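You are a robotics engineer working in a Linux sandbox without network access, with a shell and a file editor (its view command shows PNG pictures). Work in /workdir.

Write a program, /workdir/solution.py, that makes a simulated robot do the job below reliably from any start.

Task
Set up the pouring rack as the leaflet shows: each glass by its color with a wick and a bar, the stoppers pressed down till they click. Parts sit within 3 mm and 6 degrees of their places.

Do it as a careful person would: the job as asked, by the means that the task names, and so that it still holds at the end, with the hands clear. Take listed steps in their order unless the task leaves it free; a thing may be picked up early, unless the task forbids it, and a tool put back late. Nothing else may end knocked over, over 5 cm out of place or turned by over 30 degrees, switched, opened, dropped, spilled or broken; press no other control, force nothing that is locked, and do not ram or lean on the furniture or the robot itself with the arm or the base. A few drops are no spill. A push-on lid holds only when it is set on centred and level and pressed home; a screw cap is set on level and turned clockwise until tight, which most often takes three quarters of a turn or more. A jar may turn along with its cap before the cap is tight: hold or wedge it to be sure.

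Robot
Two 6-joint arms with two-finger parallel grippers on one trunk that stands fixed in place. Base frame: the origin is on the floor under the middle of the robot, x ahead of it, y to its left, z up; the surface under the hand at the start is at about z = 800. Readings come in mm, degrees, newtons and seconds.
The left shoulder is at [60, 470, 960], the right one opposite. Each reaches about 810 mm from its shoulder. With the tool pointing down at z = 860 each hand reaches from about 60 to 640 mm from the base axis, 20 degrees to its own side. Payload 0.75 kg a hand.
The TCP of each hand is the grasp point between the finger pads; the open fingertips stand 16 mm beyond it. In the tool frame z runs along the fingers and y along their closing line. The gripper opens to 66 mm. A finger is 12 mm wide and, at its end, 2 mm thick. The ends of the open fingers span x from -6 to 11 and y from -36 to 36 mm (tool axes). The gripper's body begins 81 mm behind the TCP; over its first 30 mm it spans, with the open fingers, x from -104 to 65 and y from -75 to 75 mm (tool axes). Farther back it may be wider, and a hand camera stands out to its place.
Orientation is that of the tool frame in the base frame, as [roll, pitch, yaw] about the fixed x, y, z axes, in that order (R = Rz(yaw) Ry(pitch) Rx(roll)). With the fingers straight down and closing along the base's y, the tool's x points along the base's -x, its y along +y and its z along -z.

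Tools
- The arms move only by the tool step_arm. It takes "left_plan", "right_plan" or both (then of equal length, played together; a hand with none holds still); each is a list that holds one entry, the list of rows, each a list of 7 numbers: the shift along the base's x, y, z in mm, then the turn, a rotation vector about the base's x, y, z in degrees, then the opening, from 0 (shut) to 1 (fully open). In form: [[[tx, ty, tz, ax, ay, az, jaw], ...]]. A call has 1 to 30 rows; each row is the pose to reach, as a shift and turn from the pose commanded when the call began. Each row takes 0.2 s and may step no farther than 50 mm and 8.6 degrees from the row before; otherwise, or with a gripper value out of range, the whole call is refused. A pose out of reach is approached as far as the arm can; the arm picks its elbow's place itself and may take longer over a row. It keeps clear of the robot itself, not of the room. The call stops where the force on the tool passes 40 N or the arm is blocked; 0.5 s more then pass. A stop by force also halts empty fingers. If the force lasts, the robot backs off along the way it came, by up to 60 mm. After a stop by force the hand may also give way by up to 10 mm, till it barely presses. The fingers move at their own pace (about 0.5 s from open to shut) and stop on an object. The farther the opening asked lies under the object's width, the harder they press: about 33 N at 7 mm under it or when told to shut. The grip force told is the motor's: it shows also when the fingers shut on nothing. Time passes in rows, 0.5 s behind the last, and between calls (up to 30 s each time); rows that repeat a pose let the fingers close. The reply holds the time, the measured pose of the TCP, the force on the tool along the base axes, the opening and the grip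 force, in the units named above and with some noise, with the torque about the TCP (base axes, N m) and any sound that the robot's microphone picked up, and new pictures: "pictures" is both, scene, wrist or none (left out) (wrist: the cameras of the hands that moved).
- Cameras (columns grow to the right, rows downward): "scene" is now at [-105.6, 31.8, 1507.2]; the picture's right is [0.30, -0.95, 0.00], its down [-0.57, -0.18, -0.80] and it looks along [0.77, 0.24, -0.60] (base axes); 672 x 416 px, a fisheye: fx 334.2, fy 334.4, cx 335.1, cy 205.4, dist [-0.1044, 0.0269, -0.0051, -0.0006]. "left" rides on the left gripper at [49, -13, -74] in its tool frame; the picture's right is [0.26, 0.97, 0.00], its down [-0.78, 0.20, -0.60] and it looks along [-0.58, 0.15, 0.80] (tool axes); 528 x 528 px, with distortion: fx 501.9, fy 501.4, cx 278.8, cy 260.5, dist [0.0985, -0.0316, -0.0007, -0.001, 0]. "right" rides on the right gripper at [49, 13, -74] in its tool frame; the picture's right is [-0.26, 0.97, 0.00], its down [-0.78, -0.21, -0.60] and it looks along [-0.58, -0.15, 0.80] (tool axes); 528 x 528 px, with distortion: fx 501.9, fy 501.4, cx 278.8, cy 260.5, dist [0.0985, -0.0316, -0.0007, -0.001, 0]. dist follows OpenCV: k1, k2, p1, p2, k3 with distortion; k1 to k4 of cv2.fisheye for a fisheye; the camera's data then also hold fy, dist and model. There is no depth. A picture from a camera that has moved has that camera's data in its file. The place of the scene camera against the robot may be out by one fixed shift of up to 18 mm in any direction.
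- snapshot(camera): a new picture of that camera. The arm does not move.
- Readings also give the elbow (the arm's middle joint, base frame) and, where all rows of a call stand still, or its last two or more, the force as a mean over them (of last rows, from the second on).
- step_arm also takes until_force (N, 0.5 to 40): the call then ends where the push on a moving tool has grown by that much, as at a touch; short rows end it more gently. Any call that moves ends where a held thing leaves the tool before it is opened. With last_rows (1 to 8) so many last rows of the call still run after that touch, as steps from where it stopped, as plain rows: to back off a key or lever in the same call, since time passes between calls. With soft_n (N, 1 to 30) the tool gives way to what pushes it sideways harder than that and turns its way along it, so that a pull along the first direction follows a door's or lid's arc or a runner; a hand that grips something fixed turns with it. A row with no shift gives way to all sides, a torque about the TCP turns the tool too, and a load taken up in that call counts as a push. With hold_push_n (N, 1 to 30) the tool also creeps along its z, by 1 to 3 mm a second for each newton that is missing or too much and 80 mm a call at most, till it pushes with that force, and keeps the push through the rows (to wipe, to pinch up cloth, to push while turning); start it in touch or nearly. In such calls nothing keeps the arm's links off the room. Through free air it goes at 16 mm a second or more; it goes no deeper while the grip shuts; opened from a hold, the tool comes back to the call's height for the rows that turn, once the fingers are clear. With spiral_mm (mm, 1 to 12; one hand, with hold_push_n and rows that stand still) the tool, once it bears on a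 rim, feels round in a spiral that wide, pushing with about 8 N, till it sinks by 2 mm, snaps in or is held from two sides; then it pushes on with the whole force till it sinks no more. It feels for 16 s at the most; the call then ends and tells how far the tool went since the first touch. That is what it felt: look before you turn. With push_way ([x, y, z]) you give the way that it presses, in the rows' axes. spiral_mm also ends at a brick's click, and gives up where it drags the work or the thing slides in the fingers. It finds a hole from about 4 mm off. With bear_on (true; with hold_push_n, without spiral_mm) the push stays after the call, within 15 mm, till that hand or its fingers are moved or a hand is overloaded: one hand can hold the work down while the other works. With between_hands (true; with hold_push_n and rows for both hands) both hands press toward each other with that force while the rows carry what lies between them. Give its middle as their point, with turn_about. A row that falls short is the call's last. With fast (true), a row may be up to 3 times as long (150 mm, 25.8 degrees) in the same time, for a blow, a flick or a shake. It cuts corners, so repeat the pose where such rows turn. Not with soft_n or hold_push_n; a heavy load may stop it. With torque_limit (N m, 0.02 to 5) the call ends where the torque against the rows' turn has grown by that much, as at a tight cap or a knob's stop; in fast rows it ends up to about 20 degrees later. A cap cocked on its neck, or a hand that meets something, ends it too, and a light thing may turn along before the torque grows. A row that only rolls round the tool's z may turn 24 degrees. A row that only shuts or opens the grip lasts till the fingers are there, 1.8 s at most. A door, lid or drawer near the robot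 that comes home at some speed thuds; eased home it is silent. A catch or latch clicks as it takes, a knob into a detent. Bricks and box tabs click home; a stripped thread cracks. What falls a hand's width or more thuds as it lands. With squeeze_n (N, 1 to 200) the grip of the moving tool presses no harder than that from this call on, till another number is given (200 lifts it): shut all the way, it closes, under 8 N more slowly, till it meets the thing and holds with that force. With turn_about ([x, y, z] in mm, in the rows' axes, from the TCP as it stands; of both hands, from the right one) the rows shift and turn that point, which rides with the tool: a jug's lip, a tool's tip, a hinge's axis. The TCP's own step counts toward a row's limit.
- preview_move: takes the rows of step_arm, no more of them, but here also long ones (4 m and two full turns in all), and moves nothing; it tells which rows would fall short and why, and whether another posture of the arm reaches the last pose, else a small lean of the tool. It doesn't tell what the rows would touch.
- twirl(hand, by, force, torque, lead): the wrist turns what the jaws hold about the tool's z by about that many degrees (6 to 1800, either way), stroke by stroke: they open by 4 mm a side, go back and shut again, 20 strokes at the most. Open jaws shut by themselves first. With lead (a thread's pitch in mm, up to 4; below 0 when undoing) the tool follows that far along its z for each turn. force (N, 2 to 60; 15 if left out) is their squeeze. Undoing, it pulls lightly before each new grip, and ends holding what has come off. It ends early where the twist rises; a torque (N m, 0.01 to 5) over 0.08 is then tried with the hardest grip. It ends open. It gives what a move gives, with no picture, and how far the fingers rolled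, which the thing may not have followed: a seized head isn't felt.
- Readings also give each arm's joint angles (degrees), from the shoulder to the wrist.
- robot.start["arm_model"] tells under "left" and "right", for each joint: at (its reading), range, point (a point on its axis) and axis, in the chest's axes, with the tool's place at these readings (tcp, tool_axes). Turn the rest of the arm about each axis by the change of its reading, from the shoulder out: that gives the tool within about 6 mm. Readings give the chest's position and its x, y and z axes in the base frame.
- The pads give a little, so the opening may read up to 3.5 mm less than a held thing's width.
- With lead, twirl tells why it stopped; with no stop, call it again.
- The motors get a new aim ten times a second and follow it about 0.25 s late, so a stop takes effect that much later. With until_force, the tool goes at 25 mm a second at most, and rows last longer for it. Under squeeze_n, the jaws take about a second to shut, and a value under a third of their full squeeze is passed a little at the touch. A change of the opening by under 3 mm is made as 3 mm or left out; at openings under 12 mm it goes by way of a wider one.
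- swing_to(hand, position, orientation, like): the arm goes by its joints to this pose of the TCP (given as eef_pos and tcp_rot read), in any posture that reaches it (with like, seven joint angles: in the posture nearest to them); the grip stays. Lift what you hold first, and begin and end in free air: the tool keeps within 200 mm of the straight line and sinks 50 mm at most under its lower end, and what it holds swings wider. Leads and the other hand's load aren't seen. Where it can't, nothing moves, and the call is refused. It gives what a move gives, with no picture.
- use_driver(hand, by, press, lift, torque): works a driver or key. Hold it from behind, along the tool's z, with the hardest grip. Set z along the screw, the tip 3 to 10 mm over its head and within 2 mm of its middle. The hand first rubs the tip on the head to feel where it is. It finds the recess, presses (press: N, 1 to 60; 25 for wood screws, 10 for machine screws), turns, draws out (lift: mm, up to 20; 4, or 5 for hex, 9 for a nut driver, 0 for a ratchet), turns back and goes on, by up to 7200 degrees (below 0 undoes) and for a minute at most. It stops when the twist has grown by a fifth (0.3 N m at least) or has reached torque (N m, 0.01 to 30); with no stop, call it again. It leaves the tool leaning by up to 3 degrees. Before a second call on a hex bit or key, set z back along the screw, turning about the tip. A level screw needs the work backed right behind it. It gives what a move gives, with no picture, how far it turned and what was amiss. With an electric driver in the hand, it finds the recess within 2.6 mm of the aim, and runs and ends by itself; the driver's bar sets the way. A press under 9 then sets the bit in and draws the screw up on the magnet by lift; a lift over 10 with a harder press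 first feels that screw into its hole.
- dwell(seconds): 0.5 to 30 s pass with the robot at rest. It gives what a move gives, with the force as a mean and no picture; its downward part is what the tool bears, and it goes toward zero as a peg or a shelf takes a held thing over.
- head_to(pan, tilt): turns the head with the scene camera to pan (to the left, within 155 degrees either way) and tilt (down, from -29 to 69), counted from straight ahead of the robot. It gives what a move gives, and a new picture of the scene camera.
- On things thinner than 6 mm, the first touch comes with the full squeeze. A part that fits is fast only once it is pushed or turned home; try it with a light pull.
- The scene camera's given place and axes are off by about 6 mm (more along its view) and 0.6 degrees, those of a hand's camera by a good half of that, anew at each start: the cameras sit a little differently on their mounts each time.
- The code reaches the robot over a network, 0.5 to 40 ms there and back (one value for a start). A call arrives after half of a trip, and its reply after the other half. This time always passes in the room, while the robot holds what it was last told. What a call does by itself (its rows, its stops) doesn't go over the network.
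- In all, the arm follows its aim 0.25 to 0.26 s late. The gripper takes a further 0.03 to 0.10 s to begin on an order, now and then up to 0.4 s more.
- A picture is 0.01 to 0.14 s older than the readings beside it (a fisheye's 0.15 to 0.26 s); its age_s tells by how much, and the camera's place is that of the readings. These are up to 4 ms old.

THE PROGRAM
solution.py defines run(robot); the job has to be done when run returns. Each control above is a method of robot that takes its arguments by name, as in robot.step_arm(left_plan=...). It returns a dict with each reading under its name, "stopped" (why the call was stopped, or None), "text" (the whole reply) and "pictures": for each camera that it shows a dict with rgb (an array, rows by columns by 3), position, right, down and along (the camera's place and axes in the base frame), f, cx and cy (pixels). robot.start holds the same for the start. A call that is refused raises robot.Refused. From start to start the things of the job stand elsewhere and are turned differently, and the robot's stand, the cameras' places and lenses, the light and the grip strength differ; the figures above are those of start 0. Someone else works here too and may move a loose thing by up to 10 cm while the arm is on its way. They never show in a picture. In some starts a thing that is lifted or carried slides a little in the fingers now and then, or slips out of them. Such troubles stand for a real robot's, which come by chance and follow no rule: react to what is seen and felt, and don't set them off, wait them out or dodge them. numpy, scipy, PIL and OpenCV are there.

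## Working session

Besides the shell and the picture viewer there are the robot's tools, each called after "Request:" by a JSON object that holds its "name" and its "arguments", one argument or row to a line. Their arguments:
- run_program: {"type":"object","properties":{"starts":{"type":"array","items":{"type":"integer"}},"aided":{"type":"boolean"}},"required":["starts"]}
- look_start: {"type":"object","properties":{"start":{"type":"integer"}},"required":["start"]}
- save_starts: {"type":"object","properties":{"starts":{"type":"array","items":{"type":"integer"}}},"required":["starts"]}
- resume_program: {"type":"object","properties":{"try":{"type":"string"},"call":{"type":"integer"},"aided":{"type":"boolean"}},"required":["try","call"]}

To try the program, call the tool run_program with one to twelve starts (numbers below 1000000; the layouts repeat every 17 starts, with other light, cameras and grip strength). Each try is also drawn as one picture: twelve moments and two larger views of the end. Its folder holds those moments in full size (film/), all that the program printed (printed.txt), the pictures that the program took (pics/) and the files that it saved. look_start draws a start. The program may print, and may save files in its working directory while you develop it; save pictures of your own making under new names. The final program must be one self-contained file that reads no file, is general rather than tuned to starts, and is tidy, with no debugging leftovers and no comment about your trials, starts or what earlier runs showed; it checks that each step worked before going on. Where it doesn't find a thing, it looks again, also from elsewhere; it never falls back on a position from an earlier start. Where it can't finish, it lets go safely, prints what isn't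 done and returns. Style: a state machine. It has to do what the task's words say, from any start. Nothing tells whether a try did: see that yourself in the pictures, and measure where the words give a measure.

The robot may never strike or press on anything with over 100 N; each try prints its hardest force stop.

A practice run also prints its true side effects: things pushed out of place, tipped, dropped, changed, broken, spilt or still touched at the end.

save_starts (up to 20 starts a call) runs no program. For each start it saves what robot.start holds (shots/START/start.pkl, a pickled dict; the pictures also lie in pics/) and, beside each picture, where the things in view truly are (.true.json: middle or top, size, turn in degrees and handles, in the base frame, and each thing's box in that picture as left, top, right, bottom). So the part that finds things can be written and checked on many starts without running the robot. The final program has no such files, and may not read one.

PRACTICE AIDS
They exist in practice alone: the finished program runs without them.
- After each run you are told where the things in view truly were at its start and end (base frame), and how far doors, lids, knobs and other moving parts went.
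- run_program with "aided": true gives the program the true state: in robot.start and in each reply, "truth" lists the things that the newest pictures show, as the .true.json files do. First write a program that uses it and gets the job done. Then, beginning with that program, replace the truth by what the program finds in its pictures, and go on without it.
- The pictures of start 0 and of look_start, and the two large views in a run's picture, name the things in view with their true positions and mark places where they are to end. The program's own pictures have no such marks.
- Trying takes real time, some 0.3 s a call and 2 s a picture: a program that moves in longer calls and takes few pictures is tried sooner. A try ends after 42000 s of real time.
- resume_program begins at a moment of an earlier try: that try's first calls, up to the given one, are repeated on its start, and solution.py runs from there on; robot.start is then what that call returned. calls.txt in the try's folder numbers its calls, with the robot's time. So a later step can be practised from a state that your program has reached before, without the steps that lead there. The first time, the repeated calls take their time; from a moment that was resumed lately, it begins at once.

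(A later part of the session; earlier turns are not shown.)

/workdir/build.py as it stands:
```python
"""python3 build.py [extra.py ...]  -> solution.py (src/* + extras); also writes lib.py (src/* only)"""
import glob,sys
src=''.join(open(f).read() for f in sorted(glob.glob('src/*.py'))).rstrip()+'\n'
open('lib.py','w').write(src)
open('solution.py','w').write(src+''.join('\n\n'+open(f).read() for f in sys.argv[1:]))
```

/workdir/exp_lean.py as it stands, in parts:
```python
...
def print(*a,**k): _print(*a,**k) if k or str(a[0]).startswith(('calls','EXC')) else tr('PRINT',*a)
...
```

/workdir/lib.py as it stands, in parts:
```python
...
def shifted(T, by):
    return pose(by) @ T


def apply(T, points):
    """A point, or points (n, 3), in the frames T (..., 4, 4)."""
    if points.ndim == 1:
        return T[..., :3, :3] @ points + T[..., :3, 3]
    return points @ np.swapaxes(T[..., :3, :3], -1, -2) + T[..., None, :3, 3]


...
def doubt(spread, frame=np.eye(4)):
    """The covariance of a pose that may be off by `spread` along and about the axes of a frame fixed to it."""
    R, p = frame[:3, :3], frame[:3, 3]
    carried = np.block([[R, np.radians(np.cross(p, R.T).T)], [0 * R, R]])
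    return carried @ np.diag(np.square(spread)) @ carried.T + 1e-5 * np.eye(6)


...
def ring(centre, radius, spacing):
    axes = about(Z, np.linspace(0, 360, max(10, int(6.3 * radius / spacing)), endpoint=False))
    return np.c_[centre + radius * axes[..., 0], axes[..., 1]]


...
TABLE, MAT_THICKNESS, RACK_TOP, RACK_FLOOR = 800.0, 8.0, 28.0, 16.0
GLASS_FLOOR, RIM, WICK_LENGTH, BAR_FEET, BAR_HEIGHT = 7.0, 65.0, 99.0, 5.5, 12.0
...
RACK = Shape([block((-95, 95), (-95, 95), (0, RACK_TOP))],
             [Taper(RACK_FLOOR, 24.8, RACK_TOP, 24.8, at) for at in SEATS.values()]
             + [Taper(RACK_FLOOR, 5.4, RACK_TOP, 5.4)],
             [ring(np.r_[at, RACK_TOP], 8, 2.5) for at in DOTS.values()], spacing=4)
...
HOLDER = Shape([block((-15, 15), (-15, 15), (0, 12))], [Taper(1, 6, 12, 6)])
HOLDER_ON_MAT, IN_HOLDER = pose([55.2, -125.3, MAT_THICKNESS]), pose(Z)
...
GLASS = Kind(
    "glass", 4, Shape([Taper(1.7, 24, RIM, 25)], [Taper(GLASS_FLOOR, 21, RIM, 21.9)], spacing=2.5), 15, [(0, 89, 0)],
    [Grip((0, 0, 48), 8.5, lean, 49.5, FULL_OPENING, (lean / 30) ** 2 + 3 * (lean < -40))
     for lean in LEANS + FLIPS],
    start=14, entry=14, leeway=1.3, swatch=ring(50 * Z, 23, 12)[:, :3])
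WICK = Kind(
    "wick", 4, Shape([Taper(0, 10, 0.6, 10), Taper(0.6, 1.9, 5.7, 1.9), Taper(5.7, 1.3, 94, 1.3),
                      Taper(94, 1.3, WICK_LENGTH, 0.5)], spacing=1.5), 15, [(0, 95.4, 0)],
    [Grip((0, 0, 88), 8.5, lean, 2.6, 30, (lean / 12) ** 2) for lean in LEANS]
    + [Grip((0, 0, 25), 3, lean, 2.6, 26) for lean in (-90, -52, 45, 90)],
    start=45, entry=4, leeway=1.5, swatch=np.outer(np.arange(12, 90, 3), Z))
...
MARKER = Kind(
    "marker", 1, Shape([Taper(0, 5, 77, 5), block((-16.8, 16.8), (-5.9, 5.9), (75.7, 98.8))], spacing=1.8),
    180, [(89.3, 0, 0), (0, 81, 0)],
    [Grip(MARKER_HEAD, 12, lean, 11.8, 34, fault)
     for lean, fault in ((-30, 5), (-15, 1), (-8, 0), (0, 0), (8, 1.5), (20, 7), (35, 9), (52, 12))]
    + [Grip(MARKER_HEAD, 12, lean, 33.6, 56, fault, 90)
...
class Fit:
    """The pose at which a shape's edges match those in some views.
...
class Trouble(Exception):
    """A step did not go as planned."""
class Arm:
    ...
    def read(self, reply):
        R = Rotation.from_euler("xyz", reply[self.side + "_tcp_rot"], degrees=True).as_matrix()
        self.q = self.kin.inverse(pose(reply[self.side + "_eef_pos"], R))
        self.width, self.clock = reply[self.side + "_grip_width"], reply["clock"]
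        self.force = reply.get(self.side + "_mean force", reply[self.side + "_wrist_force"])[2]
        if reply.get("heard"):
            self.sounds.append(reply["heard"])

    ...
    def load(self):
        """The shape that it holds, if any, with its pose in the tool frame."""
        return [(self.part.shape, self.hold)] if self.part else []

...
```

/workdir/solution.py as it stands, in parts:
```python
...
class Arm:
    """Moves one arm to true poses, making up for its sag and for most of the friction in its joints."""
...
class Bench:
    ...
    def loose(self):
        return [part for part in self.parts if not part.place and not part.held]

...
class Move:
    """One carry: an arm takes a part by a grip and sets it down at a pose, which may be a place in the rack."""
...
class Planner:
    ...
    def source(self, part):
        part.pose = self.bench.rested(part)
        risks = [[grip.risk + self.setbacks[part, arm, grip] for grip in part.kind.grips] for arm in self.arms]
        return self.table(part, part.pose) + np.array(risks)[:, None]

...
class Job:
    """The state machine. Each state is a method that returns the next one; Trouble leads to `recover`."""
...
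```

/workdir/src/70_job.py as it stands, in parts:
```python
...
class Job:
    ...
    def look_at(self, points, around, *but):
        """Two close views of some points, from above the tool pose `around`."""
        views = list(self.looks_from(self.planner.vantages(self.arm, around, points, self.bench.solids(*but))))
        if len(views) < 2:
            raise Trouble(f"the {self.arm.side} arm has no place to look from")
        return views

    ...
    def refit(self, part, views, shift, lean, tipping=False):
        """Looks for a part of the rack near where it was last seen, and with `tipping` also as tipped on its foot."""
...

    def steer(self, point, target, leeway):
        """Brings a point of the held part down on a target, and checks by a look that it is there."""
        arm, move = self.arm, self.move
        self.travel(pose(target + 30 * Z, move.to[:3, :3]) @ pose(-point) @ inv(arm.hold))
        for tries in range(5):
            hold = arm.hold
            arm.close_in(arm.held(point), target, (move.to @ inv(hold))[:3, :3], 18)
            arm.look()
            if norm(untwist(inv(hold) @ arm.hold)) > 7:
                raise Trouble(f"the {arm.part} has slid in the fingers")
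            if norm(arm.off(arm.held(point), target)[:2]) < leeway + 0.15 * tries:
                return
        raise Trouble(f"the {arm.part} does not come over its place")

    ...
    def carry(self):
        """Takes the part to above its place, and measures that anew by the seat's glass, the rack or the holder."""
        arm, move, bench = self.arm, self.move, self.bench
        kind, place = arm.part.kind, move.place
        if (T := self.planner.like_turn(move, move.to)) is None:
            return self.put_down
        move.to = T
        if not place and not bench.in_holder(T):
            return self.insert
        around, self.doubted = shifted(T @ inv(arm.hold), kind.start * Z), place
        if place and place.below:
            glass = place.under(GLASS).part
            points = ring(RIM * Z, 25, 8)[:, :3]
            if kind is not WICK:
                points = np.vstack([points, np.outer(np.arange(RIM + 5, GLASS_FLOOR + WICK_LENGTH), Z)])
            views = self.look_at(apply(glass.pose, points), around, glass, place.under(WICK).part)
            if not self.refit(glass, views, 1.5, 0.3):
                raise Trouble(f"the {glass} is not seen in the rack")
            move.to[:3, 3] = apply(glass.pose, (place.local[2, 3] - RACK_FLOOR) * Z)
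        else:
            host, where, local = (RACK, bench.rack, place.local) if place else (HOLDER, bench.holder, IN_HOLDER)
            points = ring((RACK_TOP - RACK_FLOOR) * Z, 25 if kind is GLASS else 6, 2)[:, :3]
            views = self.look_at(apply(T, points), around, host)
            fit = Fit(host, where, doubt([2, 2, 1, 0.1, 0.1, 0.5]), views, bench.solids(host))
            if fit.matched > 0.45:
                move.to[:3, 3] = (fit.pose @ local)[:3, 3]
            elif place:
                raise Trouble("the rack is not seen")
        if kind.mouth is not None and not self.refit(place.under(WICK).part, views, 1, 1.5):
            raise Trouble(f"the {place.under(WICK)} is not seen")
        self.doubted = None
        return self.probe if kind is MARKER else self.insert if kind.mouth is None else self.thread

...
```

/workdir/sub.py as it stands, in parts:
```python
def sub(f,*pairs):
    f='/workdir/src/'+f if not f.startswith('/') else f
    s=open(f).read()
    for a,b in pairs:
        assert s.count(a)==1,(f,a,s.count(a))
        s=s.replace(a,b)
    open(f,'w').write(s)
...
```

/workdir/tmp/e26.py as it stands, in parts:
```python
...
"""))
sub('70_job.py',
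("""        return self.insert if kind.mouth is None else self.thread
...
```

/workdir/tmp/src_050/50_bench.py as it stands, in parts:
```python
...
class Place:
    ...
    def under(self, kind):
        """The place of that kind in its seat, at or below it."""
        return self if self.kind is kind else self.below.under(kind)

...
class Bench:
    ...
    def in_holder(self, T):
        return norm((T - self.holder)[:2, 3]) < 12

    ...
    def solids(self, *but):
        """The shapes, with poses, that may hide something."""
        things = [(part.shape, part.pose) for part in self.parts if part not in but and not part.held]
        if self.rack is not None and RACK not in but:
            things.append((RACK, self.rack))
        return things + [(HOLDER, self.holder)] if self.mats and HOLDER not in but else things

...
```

```bash
cd /workdir/tmp && export OMP_NUM_THREADS=1 OPENBLAS_NUM_THREADS=1 && cat > n3.py <<'E'
from st import *
L=load(sys.argv[1]); prev={}
for i,(n,kw,r,t) in enumerate(L):
    for x in r.get('truth',[]):
        if any(k in x['name'] for k in sys.argv[2:]):
            c=np.array(x['centre']); k=x['name']
            if k not in prev or norm(c-prev[k][1])>1.5: print(i,t,k,c,x.get('yaw',x.get('turn')), 'last seen',prev.get(k,[None])[0])
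            prev[k]=(i,c)
E
python3 n3.py 056_start260 'pouring rack' 'bar board'; sed -n '/^locate@11/,/^locate@19/p' ../runs/056_start260/trace.txt | head -70; sed -n 110,135p ../runs/056_start260/calls.txt | cut -c1-160
```

```text
0  pouring rack [430.  20. 814.] -90.0 last seen None
5 calibrate bar board [ 434. -295.  810.] -93.0 last seen None
125 pick pouring rack [446.  45. 814.] -90.0 last seen 124
498 probe bar board [ 424. -295.  810.] -95.0 last seen 497
locate@112 marker right w12 lean -30 from [ 485. -114.  849.] tilt 0.0 to marker
     fit glass 1 0.92/0.92 [0.3 -1.6 -0.1 0.6 -1.1 0.0]
     fit glass 1 0.77/0.77 [0.5 -0.0 1.8 2.6 -0.3 0.0]
     fit stopper 1 0.80/0.80 [-0.5 -0.0 0.4 -0.2 -0.1 -0.0]
     fit marker 1 0.90/0.90 [-0.0 -0.5 0.6 0.0 0.0 0.5]
     fit wick 1 0.82/0.82 [-0.1 -1.1 -1.9 0.9 -0.2 0.0]
     fit wick 1 0.84/0.84 [-0.6 -1.1 -2.5 -1.8 -1.5 -0.0]
     fit wick 2 0.90/0.85 [0.9 -2.2 0.1 0.2 0.1 0.0]
     fit wick 2 0.86/0.80 [-0.0 -1.2 -0.8 0.7 -0.3 0.0]
pick@118
     fit marker 1 0.96/0.96 [-0.4 -0.7 0.5 -0.8 -0.5 0.5]
   close_in off [0.5 0.5 1.6] rot [-0.2 0.6 0.1] F 1.37 q [ 29.  47.  55.  34.  82. -94.]
   hold@128 [-1.5 0.0 -1.7 -0.3 0.1 0.2] w 10.9 
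carry@128
   hold@130 [-1.5 -0.0 -1.7 -0.3 -0.0 0.3] w 10.9 
   hold@132 [-1.5 -0.0 -1.7 -0.3 -0.0 0.3] w 10.9 
     fit rack 2 0.10/0.10 [3.0 1.9 0.8 0.0 0.0 -0.3]
TROUBLE carry 132 the rack is not seen
PRINT carry: the rack is not seen
recover@132
   hold@134 [-1.5 0.0 -1.7 -0.2 0.3 0.3] w 10.9 
carry@134
   hold@136 [-1.5 -0.0 -1.7 -0.3 -0.0 0.4] w 10.9 
   hold@138 [-1.5 0.0 -1.6 -0.3 0.0 0.3] w 10.9 
     fit rack 2 0.10/0.09 [3.3 2.2 0.5 -0.0 -0.0 -0.2]
TROUBLE carry 138 the rack is not seen
PRINT carry: the rack is not seen
recover@138
put_down@139
carry@139
   hold@142 [0.6 0.1 0.9 0.0 -0.3 0.2] w 10.9 SLIDE
   hold@144 [0.7 0.1 0.9 0.0 -0.2 0.3] w 10.9 
     fit holder 2 1.00/1.00 [0.9 -0.6 -0.4 0.0 0.0 -0.1]
probe@144
   close_in off [-0.3 -0.0 0.2] rot [-0.1 -0.6 -0.2] F 1.84 q [  7.   4. 121.  -9.  26.  25.]
   hold@150 [0.7 0.1 0.9 0.0 -0.2 0.2] w 10.9 
   lower off [-2.5 -0.3 -3.8] dF 5.6
   lower off [-0.7 -0.5 -11.7] dF 0.0
   close_in off [-0.1 -0.5 -0.6] rot [0.1 -0.9 -0.2] F 2.37 q [  7.   3. 121.  -8.  26.  24.]
   hold@158 [0.6 0.1 0.9 0.2 0.0 0.1] w 10.9 
   lower off [-2.0 -1.2 -3.1] dF 5.0
   lower off [-0.3 -1.3 -11.1] dF 0.0
   close_in off [0.0 -0.0 -0.4] rot [0.3 -0.8 -0.0] F 2.68 q [  7.   3. 121.  -7.  25.  23.]
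   hold@167 [1.9 0.1 3.6 0.1 0.8 0.2] w 10.9 SLIDE
   lower off [-0.4 -0.4 -3.7] dF 4.0
   lower off [0.1 0.2 -11.7] dF 0.0
   close_in off [-0.3 0.6 0.1] rot [0.2 -0.0 0.4] F 2.02 q [  7.   4. 120.  -7.  26.  22.]
   hold@174 [1.9 0.1 3.6 0.1 0.8 0.2] w 10.9 
   lower off [-2.2 1.0 -3.5] dF 5.1
   lower off [-7.3 1.4 -11.5] dF 0.0
   close_in off [0.2 -0.1 -0.3] rot [0.4 -0.2 -0.2] F 2.28 q [  7.   2. 122.  -8.  25.  24.]
   hold@182 [1.9 0.1 3.6 0.1 0.8 0.2] w 10.9 
   lower off [-2.2 -0.3 -3.2] dF 3.9
   lower off [5.0 0.2 -11.2] dF 0.0
   close_in off [-0.7 -0.1 0.1] rot [-0.1 -0.1 0.2] F 1.9 q [  7.   3. 121.  -8.  26.  24.]
   hold@190 [1.9 0.1 3.6 0.1 0.8 0.2] w 10.9 
   lower off [0.3 -0.1 -1.0] dF 0.2
   lower off [-0.2 -0.4 0.5] dF 0.8
seat@195
release@195
AT holder 198  tilt 0 ([483.0, -423.0, 858.0], 2)
locate@197 marker right w12 lean -30 from [ 483. -431.  857.] tilt 0.0 to marker
110 209.5 s snapshot
111 212.6 s step_arm
112 212.6 s snapshot
113 236.2 s step_arm
114 240.7 s step_arm
115 244.0 s step_arm
116 244.1 s snapshot
117 246.4 s step_arm
118 246.4 s snapshot
119 248.1 s step_arm
120 250.0 s step_arm
121 250.1 s snapshot
122 251.8 s step_arm
123 252.9 s step_arm
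124 254.0 s step_arm
125 255.1 s step_arm
126 256.5 s step_arm
127 258.2 s step_arm
128 258.2 s snapshot
129 260.9 s step_arm
130 260.9 s snapshot
131 262.1 s step_arm
132 262.1 s snapshot
133 264.2 s step_arm
134 264.2 s snapshot
135 265.7 s step_arm
```

View /workdir/runs/056_start260/film.png

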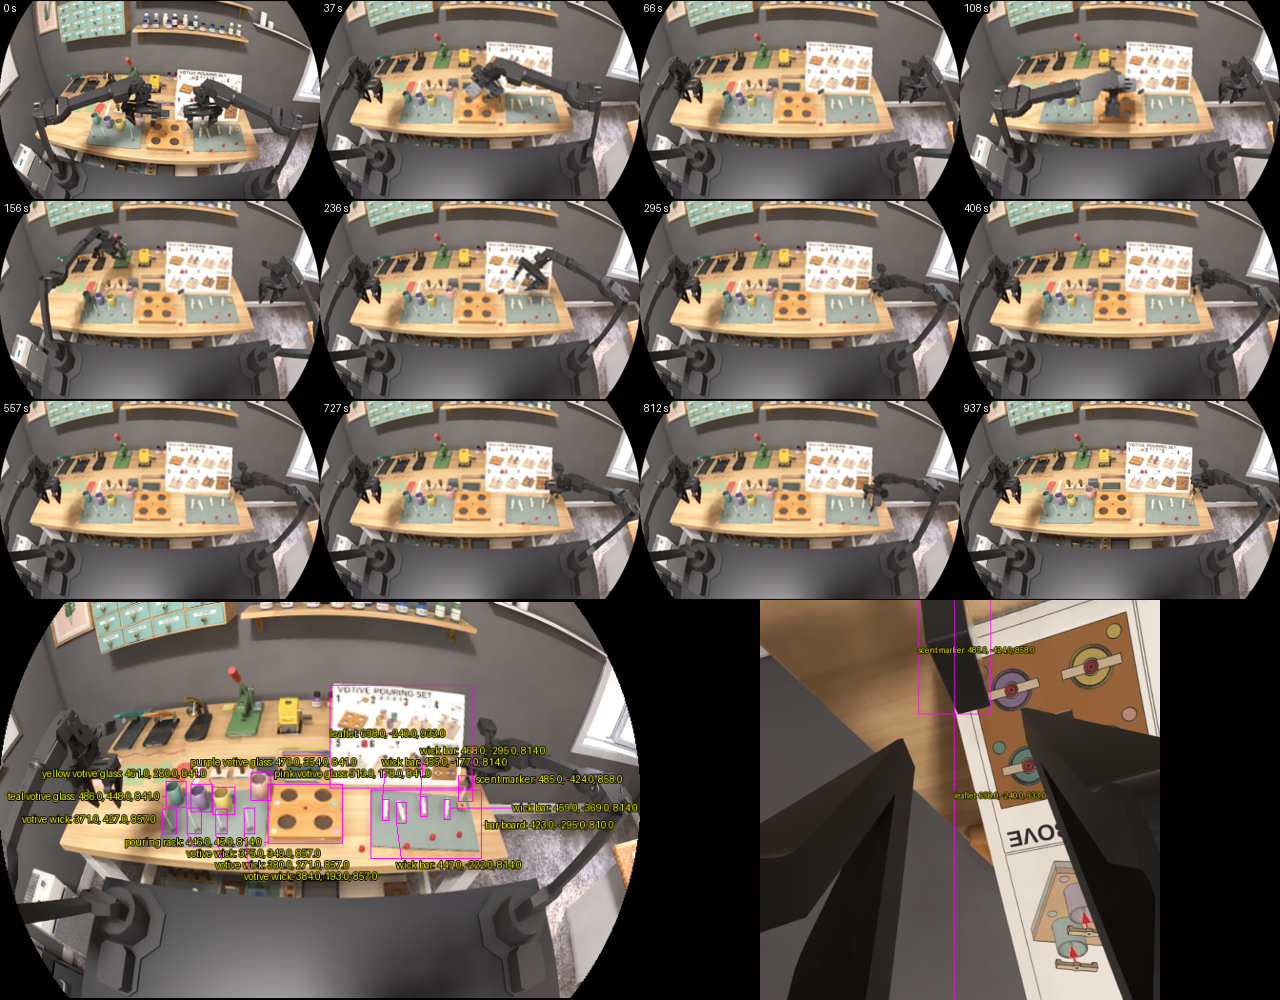

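```bash
cd /workdir && export OMP_NUM_THREADS=1 OPENBLAS_NUM_THREADS=1 && python3 - <<'E'
from sub import *
sub('70_job.py',
('''    def steer(self, point, target, leeway):''',
'''    def sight_hole(self, host, where, local):
        """Aims the move at a hole of the rack or the holder as close views show it; tells whether they do."""
        move, kind = self.move, self.move.part.kind
        points = ring((RACK_TOP - RACK_FLOOR) * Z, 25 if kind is GLASS else 6, 2)[:, :3]
        views = self.look_at(apply(move.to, points), self.above(), host)
        fit = Fit(host, where, doubt([2, 2, 1, 0.1, 0.1, 0.5]), views, self.bench.solids(host))
        if fit.matched > 0.45:
            move.to[:3, 3] = (fit.pose @ local)[:3, 3]
        return fit.matched > 0.45

    def sight_seat(self):
        """Aims the move at the glass in its seat as close views show it, and finds the wick that stands in it."""
        move, kind, place = self.move, self.move.part.kind, self.move.place
        glass, wick, points = place.under(GLASS).part, place.under(WICK).part, ring(RIM * Z, 25, 8)[:, :3]
        if wick:
            points = np.vstack([points, np.outer(np.arange(RIM + 5, GLASS_FLOOR + WICK_LENGTH), Z)])
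        views = self.look_at(apply(glass.pose, points), self.above(), glass, wick)
        if not self.refit(glass, views, 1.5, 0.3):
            raise Trouble(f"the {glass} is not seen in the rack")
        if wick and not self.refit(wick, views, 1, 1.5):
            raise Trouble(f"the {place.under(WICK)} is not seen")
        move.to[:3, 3] = apply(glass.pose, (place.local[2, 3] - RACK_FLOOR) * Z)

    def above(self):
        """The tool pose from which the held part comes down on its place."""
        return shifted(self.move.to @ inv(self.arm.hold), self.move.part.kind.start * Z)

    def steer(self, point, target, leeway):'''))
s=open('src/70_job.py').read()
a=s.index("        if not place and not bench.in_holder(T):"); b=s.index("        return self.probe if kind is MARKER")
s=s[:a]+'''        if not place and not bench.in_holder(T):
            return self.insert
        if not place:
            self.sight_hole(HOLDER, bench.holder, IN_HOLDER)
            return self.probe
        self.doubted = place
        if place.below:
            self.sight_seat()
        elif not self.sight_hole(RACK, bench.rack, place.local):
            raise Trouble("the rack is not seen")
        self.doubted = None
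'''+s[b:]
s=s.replace("kind, place = arm.part.kind, move.place\n        if (T := self.planner.like_turn","kind, place = arm.part.kind, move.place\n        if (T := self.planner.like_turn")
open('src/70_job.py','w').write(s)
E
grep -n "def under" -B12 -A22 src/50_bench.py; sed -n '/def carry/,/def thread/p' src/70_job.py
```

```text
31-    @property
32-    def pinned(self):
33-        """Whether it is a bar's, and the stopper above has clicked."""
34-        return self.kind is BAR and self.above.part
35-
36-    def fill(self, move):
37-        self.part, self.move, move.part.place = move.part, move, self
38-
39-    def vacate(self):
40-        if self.part:
41-            self.part.place, self.part = None, None
42-
43:    def under(self, kind):
44-        """The place of that kind in its seat, at or below it."""
45-        return self if self.kind is kind else self.below.under(kind)
46-
47-    def __str__(self):
48-        return f"{self.kind.name} of the {self.seat} seat" if self.seat else self.kind.name
49-
50-
51-def leaflet_steps():
52-    """The places that each of the leaflet's steps fills."""
53-    steps, below = [], {}
54-    for kind, height in ((GLASS, 0), (WICK, GLASS_FLOOR), (BAR, RIM - BAR_FEET),
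55-                         (STOPPER, RIM - BAR_FEET + BAR_HEIGHT)):
56-        below = {seat: Place(kind, seat, height, below.get(seat)) for seat in SEATS}
57-        steps.append(list(below.values()))
58-    return steps + [[Place(MARKER, None, 0)]]
59-
60-
61-class Bench:
62-    """What is known to stand on the table."""
63-
64-    def __init__(self):
65-        self.rack = self.leaflet = None
    def carry(self):
        """Takes the part to above its place, and measures that anew by the seat's glass, the rack or the holder."""
        arm, move, bench = self.arm, self.move, self.bench
        kind, place = arm.part.kind, move.place
        if (T := self.planner.like_turn(move, move.to)) is None:
            return self.put_down
        move.to = T
        if not place and not bench.in_holder(T):
            return self.insert
        if not place:
            self.sight_hole(HOLDER, bench.holder, IN_HOLDER)
            return self.probe
        self.doubted = place
        if place.below:
            self.sight_seat()
        elif not self.sight_hole(RACK, bench.rack, place.local):
            raise Trouble("the rack is not seen")
        self.doubted = None
        return self.probe if kind is MARKER else self.insert if kind.mouth is None else self.thread

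    def thread(self):
```

```bash
cd /workdir && cat src/50_bench.py src/55_find.py
```

```text
# ------------------------------------------------------------------------------------- the bench

class Part:
    """A part where it was last seen, the seat that it is meant for and the place that it fills, if any."""

    def __init__(self, kind, T):
        self.kind, self.shape, self.pose = kind, kind.shape, T
        self.colour = self.seat = self.place = None
        self.held = False

    @property
    def centre(self):
        return apply(self.pose, self.shape.centre)

    def __str__(self):
        return f"{self.seat + ' ' if self.seat else ''}{self.kind.name}"


class Place:
    """Where a part belongs, in the rack's frame, and the place that it rests on."""

    def __init__(self, kind, seat, height, below=None):
        self.kind, self.seat, self.below = kind, seat, below
        self.local = upright([*SEATS.get(seat, (0, 0)), RACK_FLOOR + height], 90)
        self.part = self.move = self.above = None
        if below:
            below.above = self

    @property
    def pinned(self):
        """Whether it is a bar's, and the stopper above has clicked."""
        return self.kind is BAR and self.above.part

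    def fill(self, move):
        self.part, self.move, move.part.place = move.part, move, self

    def vacate(self):
        if self.part:
            self.part.place, self.part = None, None

    def under(self, kind):
        """The place of that kind in its seat, at or below it."""
        return self if self.kind is kind else self.below.under(kind)

    def __str__(self):
        return f"{self.kind.name} of the {self.seat} seat" if self.seat else self.kind.name


def leaflet_steps():
    """The places that each of the leaflet's steps fills."""
    steps, below = [], {}
    for kind, height in ((GLASS, 0), (WICK, GLASS_FLOOR), (BAR, RIM - BAR_FEET),
                         (STOPPER, RIM - BAR_FEET + BAR_HEIGHT)):
        below = {seat: Place(kind, seat, height, below.get(seat)) for seat in SEATS}
        steps.append(list(below.values()))
    return steps + [[Place(MARKER, None, 0)]]


class Bench:
    """What is known to stand on the table."""

    def __init__(self):
        self.rack = self.leaflet = None
        self.mats, self.parts, self.lost, self.let_downs, self.shunned = [], [], [], [], []
        self.written_off = Counter()

    @property
    def holder(self):
        """The block on the right mat that has a hole for the marker."""
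        return self.mats[1] @ HOLDER_ON_MAT

    def in_holder(self, T):
        return norm((T - self.holder)[:2, 3]) < 12

    def holder_free(self):
        above = self.holder[None, :3, 3] + 20 * Z
        return not any(map(self.in_holder, self.shunned)) and all(
            part.kind is MARKER or part.shape.distance(apply(inv(part.pose), above))[0] > 12 for part in self.loose())

    def missing(self):
        """How many parts of each kind are still to be found."""
        known = Counter(part.kind for part in self.parts)
        return Counter({kind: kind.count for kind in KINDS}) - known - self.written_off

    def loose(self):
        return [part for part in self.parts if not part.place and not part.held]

    def lose(self, part):
        self.parts.remove(part)
        self.lost.append(part)

    def phantom(self, kind, T):
        """Whether such a part has twice seemed to be there and was not to be had."""
        return sum(other is kind and norm((where - T)[:3, 3]) < 15 for other, where in self.let_downs) > 1

    def in_front(self, points):
        """Which points lie over the table, and not beside or behind the leaflet."""
        beyond = BACKGROUND.distance(apply(inv(self.leaflet), points)) < -5
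        corner = np.mean(self.mats, 0)[0, 3] - 135, self.mats[1][1, 3] - 260
        return ~beyond & (points[:, :2] > corner).all(1)

    def on_rack(self, part):
        return self.level(apply(part.pose, part.shape.skin)).max() == TABLE + RACK_TOP

    def solids(self, *but):
        """The shapes, with poses, that may hide something."""
        things = [(part.shape, part.pose) for part in self.parts if part not in but and not part.held]
        if self.rack is not None and RACK not in but:
            things.append((RACK, self.rack))
        return things + [(HOLDER, self.holder)] if self.mats and HOLDER not in but else things

    def obstacles(self, *but):
        things = [(UNSEEN if self.missing() else TABLETOP, pose(TABLE * Z)), *self.solids(*but)]
        things += [(BERTH, part.pose) for part in self.loose()
                   if part.kind is MARKER and part not in but and tilt(part.pose) < 10]
        return things + [(MAT, mat) for mat in self.mats] + [(BACKGROUND, self.leaflet)] * (self.leaflet is not None)

    def level(self, points):
        """The height of the table, mat or rack under some points."""
        points = points * [1, 1, 0] + (TABLE + 4) * Z
        slabs = [(RACK, self.rack, RACK_TOP), *((MAT, mat, MAT_THICKNESS) for mat in self.mats)]
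        return TABLE + np.max([top * (shape.distance(apply(inv(T), points)) < 0) for shape, T, top in slabs], 0)

    def rested(self, part):
        """The pose to grip a part at: not sunk in what it rests on, and if it lies and is round, with y level."""
        skin, lying = apply(part.pose, part.shape.skin), part.kind.round and 10 < tilt(part.pose) < 170
        sunk = np.clip((self.level(skin) - skin[:, 2]).max() - 0.6, 0, 4) * (not self.on_rack(part))
        return shifted(part.pose, sunk * Z) @ upright(np.zeros(3), heading(part.pose[2, :2]) * lying)

    def free_spots(self, part):
        """Flat spots on and between the mats, and the room round each."""
        corners = np.vstack([apply(mat, MAT.solids[0].corners) for mat in self.mats])
        spots = np.mgrid[200:650:10, -700:700:10, TABLE + 4:TABLE + 5].reshape(3, -1).T
        spots = spots[Hull(corners + (corners - corners.mean(0)) * [0, 0, 9]).distance(spots) < -22]
        spots[:, 2] = self.level(spots)
        radius = norm(part.shape.skin[:, :2], axis=1).max()
        rim = about(Z, np.arange(0, 360, 30))[..., 0] * (radius + 8)
        spots = spots[(self.level((spots[:, None] + rim).reshape(-1, 3)).reshape(-1, 12) == spots[:, 2:]).all(1)]
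        room = np.min([shape.distance(apply(inv(T), spots + 10 * Z)) for shape, T in self.solids(part)], 0) - radius
        free = (room > 14) & (spots[:, 2] < TABLE + RACK_TOP)
        for T in self.shunned:
            free &= norm(spots - T[:3, 3], axis=1) > 45
        return spots[free], room[free]


def crowding(tools, bodies, things):
    """How close some shapes on the tool come to the things at each tool pose; infinite where it is too close.

    Each body is a shape, its pose in the tool frame and the least gap that it needs.
    """
    costs, poses = np.zeros(tools.shape[:-2]).ravel(), tools.reshape(-1, 4, 4)
    for (shape, T, least), (other, where) in itertools.product(bodies, things):
        left = np.flatnonzero(np.isfinite(costs))
        room = (shape.gap(inv(where) @ poses[left] @ T, other, least + 15) - least) / 3.5
        costs[left] += np.where(room < 0, np.inf, 2 * np.exp(-abs(room)) - 2 * np.exp(-15 / 3.5))
    return costs.reshape(tools.shape[:-2])


# ------------------------------------------------------------------------------- finding things

def find_rack(view, centre, reach, yaws, levels=(TABLE,), spread=(4, 4, 8, 0.1, 0.1, 3)):
    guess = scan(view, RACK, levels, centre, reach, yaws, step=3)[0][1]
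    return Fit(RACK, guess, doubt(spread), [view])


def find_mat(view, centre):
    """The mat near a point: roughly by its green, then by its edges."""
    ground = np.moveaxis(np.mgrid[-280:281:5, -340:341:5, 0:1], 0, -1)[:, :, 0] + [*centre, TABLE]
    red, green, _ = np.moveaxis(view.shade(view.project(ground)), -1, 0)
    share = cv2.blur(np.clip(green - red, -0.1, 0.1), (64, 41))[20:-20, 32:-32]
    centre = ground[20:-20, 32:-32][np.unravel_index(share.argmax(), share.shape)]
    guesses = [scan(view, MAT, [TABLE], centre + aside * Y, 21, range(-20, 21, 2), step=3)[0] for aside in (-42, 0, 42)]
    return Fit(MAT, max(guesses, key=lambda guess: guess[0])[1], doubt([4, 4, 0.1, 0.1, 0.1, 2]), [view])


def unsure(kind, T, shift, lean, turn, pivot=None):
    """The covariance of a resting part that may be off by a shift, and lean or be turned about a point of it."""
    frame = pose(kind.shape.centre if pivot is None else pivot, T[:3, :3].T)
    return doubt([shift, shift, min(shift, 3), lean, lean, 0 if kind.round and tilt(T) < 10 else turn], frame)


def side_up(kind, T, views, things):
    """The pose; that of a bar, which looks much alike from all sides, rolled about its length as it matches best."""
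    if kind is not BAR:
        return T
    centre = pose(BAR.shape.centre)
    rolls = T @ centre @ pose(R=about(X, np.arange(0, 360, 90))) @ inv(centre)
    fits = [Fit(BAR.shape, roll, unsure(BAR, roll, 3, 5, 5), views, things) for roll in rolls]
    return rolls[np.argmax([fit.matched * fit.explained() for fit in fits])]


def showing(views, shape, T, things, share=0.5):
    """The views that show such a share of a shape, and not from so low that a mat's edge may hide it."""
    return [view for view in views if unit(view.pose[:3, 3] - T[:3, 3])[2] > 0.25
            and view.shows(view.pose, apply(T, shape.skin[::3]), things).mean() > share]


def colour(views, points, things):
    colours = np.vstack([view.colours(points, things) for view in views])
    return np.median(colours, 0) if len(colours) else np.full(3, np.nan)


def hue(colours):
    """How much greener than red, and how much bluer than green, colours are."""
    return np.diff(np.log(np.add(colours, 10)))


def streak(views, T, things):
    """The share of a wick at T that differs from what is on either side of it."""
    ridge = np.concatenate([view.ridge(apply(T, WICK.swatch), 4, things) for view in views])
    return ridge.sum() / (len(ridge) + 3)


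def hints(bench, views, kind, rests):
    """Poses, best first, at which the views may show a part of this kind on the table, a mat or the rack."""
    found, height = [], TABLE + MAT_THICKNESS
    for view, rest in itertools.product(views, rests):
        eye, axis = view.pose[:3, 3], view.pose[:3, 2]
        centre = eye + axis * (height + 25 - eye[2]) / min(axis[2], -0.5)
        for score, T in scan(view, kind.shape, [height], centre, 180, kind.yaws(rest), rest, count=8):
            sight = apply(T, kind.shape.centre) - eye
            for level in set(bench.level(ring(T[:3, 3], 8, 5)[:, :3])):
                at = shifted(T, sight * (level - height) / sight[2])
                if kind is WICK:
                    found.append((score + streak([view], at, ()), at))
                elif not kind.tint or kind.tint(*colour([view], apply(at, kind.swatch), ())):
                    found.append((score, at))
    return [T for _, T in sorted(found, key=lambda hint: -hint[0])]


def strays(bench, views, kind):
    """Poses of lost parts: where they were and, for those that stood above the rack, near there at the same height."""
    poses = [part.pose for part in bench.lost if part.kind is kind]
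    return poses + [T for was in poses if was[2, 3] > TABLE + RACK_TOP + 20 and tilt(was) < 15 for view in views[:4]
                    for _, T in scan(view, kind.shape, [was[2, 3]], was[:2, 3], 30, kind.yaws(np.eye(4)))]


def merit(bench, kind, fit, things):
    """How well a fit shows such a part.

    A wick has to show as a streak. A bar has to be pale and to show its ends, the more so on its side,
    as any two lines match its length. A stopper has to be red all over, and not sunk in what it rests
    on. The marker's edges are faint, but its stick is redder than its plate.
    """
    if not fit.matched or kind is GLASS:
        return fit.matched
    if kind is WICK:
        return fit.matched - max(0.6 - streak(fit.views, fit.pose, things), 0)
    swatch = apply(fit.pose, kind.swatch)
    if kind is BAR:
        ends = fit.share(lambda edges: abs(edges[:, 3]) < 0.9) + 0.1 * (abs(fit.pose[2, 1]) < 0.7)
        return min(fit.matched, ends) + (0.08 if kind.tint(*colour(fit.views, swatch, things)) else -0.3)
    if kind is MARKER:
        stick = apply(fit.pose, np.outer(np.arange(12, 46, 3), Z))
        wood, plate = (colour(fit.views, points, things) + 5 for points in (stick, swatch))
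        return fit.matched + 0.12 - 0.25 * (wood[0] / wood[2] < 1.1 * plate[0] / plate[2])
    colours = np.vstack([view.colours(swatch, things) for view in fit.views])
    sunk = bench.level(fit.pose[None, :3, 3])[0] - apply(fit.pose, kind.shape.skin)[:, 2].min()
    red = kind.tint(*colours.T).sum() / (len(colours) + 1)
    return fit.matched + red - 0.85 - 0.03 * np.clip(sunk - 1.5, 0, 3) - 0.08 * (tilt(fit.pose) > 135)


def best_fit(bench, kind, T, views, things):
    """The best match near a pose and its merit, allowing for parts that lean and a stopper that rests in any way."""
    def best(guesses):
        fits = [Fit(kind.shape, guess, prior, views, things) for guess, prior in guesses]
        return max(fits, key=lambda fit: merit(bench, kind, fit, things))

    T = side_up(kind, T, views, things)
    guesses = [(T, unsure(kind, T, 3, 5, 5))]
    if kind is GLASS:
        guesses.append((T, unsure(kind, T, 3, 12, 5, RIM * Z)))
    if kind is WICK and bench.on_rack(Part(kind, T)) or kind is MARKER and bench.in_holder(T):
        guesses.append((T, unsure(kind, T, 3, 12, 5, 0 * Z)))
    fit = best(guesses)
    for tilts, lean in (((0, 90, 180), 3), ((0, 90, 180), 3), ((35, 65, 120, 148), 9)) * (kind is STOPPER):
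        sure = merit(bench, kind, fit, things)
        if lean > 3 and not 0.45 < sure < 0.85:
            break
        turned = [pose(apply(fit.pose, kind.shape.centre), about(Z, yaw) @ about(Y, angle)) @ pose(-kind.shape.centre)
                  for angle in tilts for yaw in range(0, 360, 45 if angle % 180 else 360)]
        other = best((guess, unsure(kind, guess, 3, lean, 15)) for guess in turned)
        fit = other if merit(bench, kind, other, things) > sure + 0.05 * (lean > 3) else fit
    fit = Fit(kind.shape, fit.pose, unsure(kind, fit.pose, 1.5, 3, 5), views, things)
    return fit.pose, merit(bench, kind, fit, things) * (len(showing(views, kind.shape, fit.pose, things)) > 1)


def discover(bench, views, kind, rests):
    """Adds to the bench the missing parts of a kind that the views show: clear ones, then the best of the rest."""
    tried, doubtful = [], []

    def vacant(T, overlap):
        centre = apply(T, kind.shape.centre)
        return bench.in_front(centre[None])[0] and all(
            kind.shape.gap(inv(where) @ T[None], shape, 5)[0] > -overlap
            and norm(apply(where, shape.centre) - centre) > 13
            for shape, where in bench.solids() if not (kind is BAR and shape is WICK.shape))

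    def accept(T):
        if bench.missing()[kind] and vacant(T, 3.5) and not bench.phantom(kind, T):
            part = Part(kind, T)
            part.colour = colour(views, apply(T, kind.swatch), bench.solids()) if kind is GLASS else None
            bench.parts.append(part)

    for T in strays(bench, views, kind) + hints(bench, views, kind, rests):
        if not bench.missing()[kind] or len(tried) > 40:
            break
        if any(norm((T - other)[:3, 3]) < 7 and T[:3, 2] @ other[:3, 2] > 0.9 for other in tried):
            continue
        if vacant(T, 6) and len(seen := showing(views, kind.shape, T, bench.solids())) > 1:
            tried.append(T)
            T, sure = best_fit(bench, kind, T, seen, bench.solids())
            if sure > 0.76:
                accept(T)
            elif sure > 0.62:
                doubtful.append((sure, T))
    for _, T in sorted(doubtful, key=lambda pair: -pair[0]):
        accept(T)


def name_glasses(bench):
    """Shares out the open seats among the loose glasses by their hues; all at once, so that a colour cast cancels."""
    if glasses := [part for part in bench.loose() if part.kind is GLASS]:
        taken = [part.seat for part in bench.parts if part.kind is GLASS and part not in glasses]
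        seats = [seat for seat in SEATS if seat not in taken]
        seen, known = hue([glass.colour for glass in glasses]), hue([COLOURS[seat] for seat in seats])
        for i, j in zip(*linear_sum_assignment(norm(seen[:, None] - known, axis=-1) ** 2)):
            glasses[i].seat = seats[j]


def take_stock(bench, views, parts, fallen=False):
    """Brings some loose parts up to date with the views, and looks for missing ones; tells whether any had moved.

    Stoppers may always have fallen over, other parts once they are lost or if `fallen` says so.
    """
    moved = False
    for part in parts:
        things, before = bench.solids(part), part.pose
        if seen := showing(views, part.shape, before, things, 0.7):
            T = side_up(part.kind, before, seen, things)
            fit = Fit(part.shape, T, unsure(part.kind, T, 3, 3, 4), seen, things)
            if fit.worst < 0.3 or fit.matched < 0.5 and len(seen) > 1 and part.kind is not MARKER:
                bench.lose(part)
                moved = True
            elif len(seen) > 1:
                part.pose = fit.pose
                moved |= norm(apply(fit.pose - before, part.shape.centre)) > 6 or tilt(inv(before) @ T) > 45
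    for kind in bench.missing():
        discover(bench, views, kind, kind.rests[:1])
    for kind in bench.missing():
        if fallen or kind is STOPPER or any(part.kind is kind for part in bench.lost):
            discover(bench, views, kind, kind.rests[1:])
    name_glasses(bench)
    return moved
```

```bash
cd /workdir && export OMP_NUM_THREADS=1 OPENBLAS_NUM_THREADS=1; python3 build.py rec.py dev.py && python3 -m pyflakes solution.py 2>/dev/null | head
```

```text
(no output)
```

Request:
{"name": "run_program", "arguments": {
  "starts": [260],
  "aided": true
}}

```text
start 260: the program ran to its end; ended at 1399 s after 893 calls; force stops 0; side effects: none; picture: runs/057_start260/film.png
truly, at the start (base frame, mm): pouring rack middle [430.0, 20.0, 814.0], turned -90.0 degrees; pink votive glass middle [513.0, 178.0, 841.0], turned -47.0 degrees; votive wick middle [371.0, 427.0, 857.0], turned -87.0 degrees; wick bar middle [460.0, -175.0, 814.0], turned -9.0 degrees; teal votive glass middle [486.0, 448.0, 841.0], turned -152.0 degrees; votive wick middle [375.0, 349.0, 857.0], turned -87.0 degrees; wick bar middle [454.0, -221.0, 814.0], turned -172.0 degrees; yellow votive glass middle [461.0, 280.0, 841.0], turned 151.0 degrees; votive wick middle [380.0, 271.0, 857.0], turned -87.0 degrees; wick bar middle [479.0, -292.0, 814.0], turned -3.0 degrees; purple votive glass middle [470.0, 354.0, 841.0], turned -87.0 degrees; votive wick middle [384.0, 193.0, 857.0], turned -87.0 degrees; wick bar middle [474.0, -367.0, 814.0], turned 163.0 degrees; scent marker middle [484.0, -106.0, 849.0], turned 124.0 degrees; wick stopper middle [329.0, -101.0, 807.0], turned 36.0 degrees; wick stopper middle [335.0, -226.0, 815.0], turned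 131.0 degrees
truly, at the end (base frame, mm): pouring rack middle [430.0, 20.0, 814.0], turned -90.0 degrees; pink votive glass middle [478.0, 69.0, 849.0], turned 13.0 degrees; wick bar middle [478.0, 69.0, 882.0], turned 90.0 degrees; teal votive glass middle [479.0, -27.0, 849.0], turned 178.0 degrees; wick bar middle [383.0, 68.0, 882.0], turned -89.0 degrees; yellow votive glass middle [383.0, 67.0, 849.0], turned -90.0 degrees; votive wick middle [382.0, -27.0, 871.0], turned 121.0 degrees; wick bar middle [382.0, -27.0, 882.0], turned 90.0 degrees; purple votive glass middle [382.0, -27.0, 849.0], turned 93.0 degrees; votive wick middle [382.0, 67.0, 871.0], turned 18.0 degrees; wick bar middle [479.0, -27.0, 882.0], turned -90.0 degrees; scent marker middle [430.0, 21.0, 865.0], turned 91.0 degrees; glass board middle [428.0, 313.0, 804.0], turned -87.0 degrees; bar board middle [434.0, -295.0, 810.0], turned -93.0 degrees
thread: the pink stopper does not go on the wick
The rack is set up.
calls 894 cpu 97 MB 182
```

```bash
cd /workdir/tmp && export OMP_NUM_THREADS=1 OPENBLAS_NUM_THREADS=1 && python3 judge.py 057_start260; cat mvd.py; python3 mvd.py 057_start260 2>&1 | tail; grep -E '^(locate|TROUBLE)' ../runs/057_start260/trace.txt | head -30; cat ../rec.py
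```

```text
057_start260 snaps 4 rack moved 0 g1.4 w2.0 b1.4 s2.0 m1.1 OK
"""mvd.py RUNS: repeated locates (things found moved), and the rack's true motion"""
from st import *
for run in sys.argv[1:]:
    L=load(run); rack=[x for n,kw,r,t in L for x in r.get('truth',[]) if x['name']=='pouring rack']
    d=norm(np.subtract(rack[-1]['centre'],rack[0]['centre']))
    T=[l.split()[0]+' '+' '.join(l.split()[1:3]) for l in open(f'/workdir/runs/{run}/trace.txt') if l[0]!=' ']
    rep=[T[i] for i in range(len(T)-1) if T[i].startswith(('locate','pick')) and T[i+1].startswith(('choose'))]
    print(run,'rack %.0f'%d,rep,[t for t in T if t.startswith('search')])
057_start260 rack 0 [] []
locate@112 teal glass left w50 lean -30 from [490. 439. 840.] tilt 0.0 to glass of the teal seat
locate@148 pink glass left w50 lean 12 from [516. 169. 840.] tilt 0.0 to glass of the pink seat
locate@190 purple glass left w50 lean -15 from [473. 346. 841.] tilt 0.0 to glass of the purple seat
locate@227 yellow glass left w50 lean 0 from [464. 272. 840.] tilt 0.0 to glass of the yellow seat
locate@262 teal wick left w3 lean 42 from [375. 419. 858.] tilt 1.0 to [ 370. -110.  800.]
locate@287 teal wick right w3 lean -15 from [ 370. -111.  851.] tilt 0.0 to wick of the teal seat
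locate@333 pink wick left w3 lean 12 from [378. 342. 858.] tilt 0.0 to wick of the pink seat
locate@369 purple wick left w3 lean 12 from [382. 262. 859.] tilt 2.0 to wick of the purple seat
locate@403 yellow wick left w3 lean 0 from [386. 186. 858.] tilt 0.0 to wick of the yellow seat
locate@442 teal bar right w11 lean 12 from [ 473. -376.  814.] tilt 3.0 to bar of the teal seat
locate@487 purple bar right w11 lean 12 from [ 479. -301.  814.] tilt 2.0 to bar of the purple seat
locate@533 yellow bar right w11 lean 24 from [ 454. -229.  814.] tilt 0.0 to bar of the yellow seat
locate@581 pink bar right w11 lean 35 from [ 460. -184.  814.] tilt 1.0 to bar of the pink seat
locate@627 teal stopper right w16 lean 24 from [ 366. -313.  816.] tilt 0.0 to stopper of the teal seat
locate@674 pink stopper right w16 lean 35 from [ 375. -399.  816.] tilt 0.0 to stopper of the pink seat
TROUBLE thread 707 the pink stopper does not go on the wick
locate@740 yellow stopper right w16 lean 24 from [ 335. -234.  815.] tilt 1.0 to stopper of the yellow seat
locate@790 purple stopper right w16 lean 12 from [ 330. -109.  808.] tilt 0.0 to stopper of the purple seat
locate@837 marker right w12 lean -30 from [ 486. -115.  849.] tilt 0.0 to marker
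import pickle,glob,json
class Rec:
    """dev: records all replies; replays those of an earlier run up to a call"""
    def __init__(s,robot,replay=None):
        s.robot=robot; s.start=robot.start; s.Refused=robot.Refused; s.tag=''; s.old=[]
        if replay:
            d=f'/workdir/runs/{replay[0]}'; s.old=pickle.load(open(d+'/log.pkl','rb'))[:replay[1]+1]; s.start=s.old[0][2]
            s.index=[(json.load(open(j)),j[:-4]+'png') for j in glob.glob(d+'/pics/*.json') if 'true' not in j]
        s.log=[('start',{},dict(s.start),'')]
    def full(s,p):
        return p if 'rgb' in p else {**p,'rgb':cv2.imread([f for j,f in s.index if j['position']==list(p['position']) and j.get('age_s')==p.get('age_s')][0])[...,::-1].copy()}
    def __getattr__(s,name):
        def call(**kw):
            if len(s.log)<len(s.old):
                n,_,r,_=s.old[len(s.log)]; assert n==name,(len(s.log),n,name)
                r={**r,'pictures':{k:s.full(p) for k,p in r.get('pictures',{}).items()}}
            else: r=getattr(s.robot,name)(**kw)
            lean={k:{**{a:b for a,b in p.items() if a!='rgb'},'jpg':1} for k,p in r.get('pictures',{}).items()}
            s.log.append((name,kw,{**r,'pictures':lean},s.tag)); return r
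        return call
    def save(s): pickle.dump(s.log,open('log.pkl','wb'))
np.set_printoptions(suppress=True,linewidth=200,precision=2)
```

```bash
cd /workdir && export OMP_NUM_THREADS=1 OPENBLAS_NUM_THREADS=1 && cat > exp_rack.py <<'E'
# dev: the hand first goes to the marker without gripping it, then the job goes on
_choose=Job.choose; _grip=Arm.grip; FIRST=[1,1]
def choose(self):
    if not FIRST[0]: return _choose(self)
    FIRST[0]=0; b,pl=self.bench,self.planner; place=self.steps[-1][0]; m=[p for p in b.loose() if p.kind is MARKER][0]
    S=pl.source(m); self.move=Move(self.arms[1],m,MARKER.grips[0],MARKER.turns[S[1,:,0].argmin()],b.rack@place.local,place)
    return self.locate
def grip(self,opening):
    if opening==0 and FIRST[1]:
        FIRST[1]=0; JOB.planner.setbacks[JOB.move.part,self,JOB.move.grip]-=3; raise Trouble('dev: not gripped')
    _grip(self,opening)
choose.__name__='choose'; Job.choose=choose; Arm.grip=grip
E
python3 build.py rec.py dev.py exp_rack.py
```

```text
(no output)
```

Request:
{"name": "run_program", "arguments": {
  "starts": [260],
  "aided": true
}}

```text
start 260: the program ran to its end; ended at 1438 s after 895 calls; force stops 0; side effects: none; picture: runs/058_start260/film.png
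truly, at the start (base frame, mm): pouring rack middle [430.0, 20.0, 814.0], turned -90.0 degrees; pink votive glass middle [513.0, 178.0, 841.0], turned -47.0 degrees; votive wick middle [371.0, 427.0, 857.0], turned -87.0 degrees; wick bar middle [460.0, -175.0, 814.0], turned -9.0 degrees; teal votive glass middle [486.0, 448.0, 841.0], turned -152.0 degrees; votive wick middle [375.0, 349.0, 857.0], turned -87.0 degrees; wick bar middle [454.0, -221.0, 814.0], turned -172.0 degrees; yellow votive glass middle [461.0, 280.0, 841.0], turned 151.0 degrees; votive wick middle [380.0, 271.0, 857.0], turned -87.0 degrees; wick bar middle [479.0, -292.0, 814.0], turned -3.0 degrees; purple votive glass middle [470.0, 354.0, 841.0], turned -87.0 degrees; votive wick middle [384.0, 193.0, 857.0], turned -87.0 degrees; wick bar middle [474.0, -367.0, 814.0], turned 163.0 degrees; scent marker middle [484.0, -106.0, 849.0], turned 124.0 degrees; wick stopper middle [329.0, -101.0, 807.0], turned 36.0 degrees; wick stopper middle [335.0, -226.0, 815.0], turned 131.0 degrees
truly, at the end (base frame, mm): pouring rack middle [430.0, 20.0, 814.0], turned -90.0 degrees; pink votive glass middle [479.0, 68.0, 849.0], turned -47.0 degrees; wick bar middle [479.0, 69.0, 882.0], turned 90.0 degrees; teal votive glass middle [478.0, -27.0, 849.0], turned 177.0 degrees; votive wick middle [382.0, -27.0, 871.0], turned -176.0 degrees; wick bar middle [478.0, -27.0, 882.0], turned -90.0 degrees; yellow votive glass middle [383.0, 68.0, 849.0], turned -90.0 degrees; wick bar middle [382.0, -27.0, 882.0], turned 90.0 degrees; purple votive glass middle [382.0, -28.0, 849.0], turned 92.0 degrees; votive wick middle [383.0, 67.0, 871.0], turned 33.0 degrees; wick bar middle [382.0, 67.0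, 882.0], turned -90.0 degrees; scent marker middle [431.0, 20.0, 866.0], turned 90.0 degrees; glass board middle [428.0, 313.0, 804.0], turned -87.0 degrees; bar board middle [434.0, -295.0, 810.0], turned -93.0 degrees
pick: dev: not gripped
The rack is set up.
calls 896 cpu 115 MB 190
```

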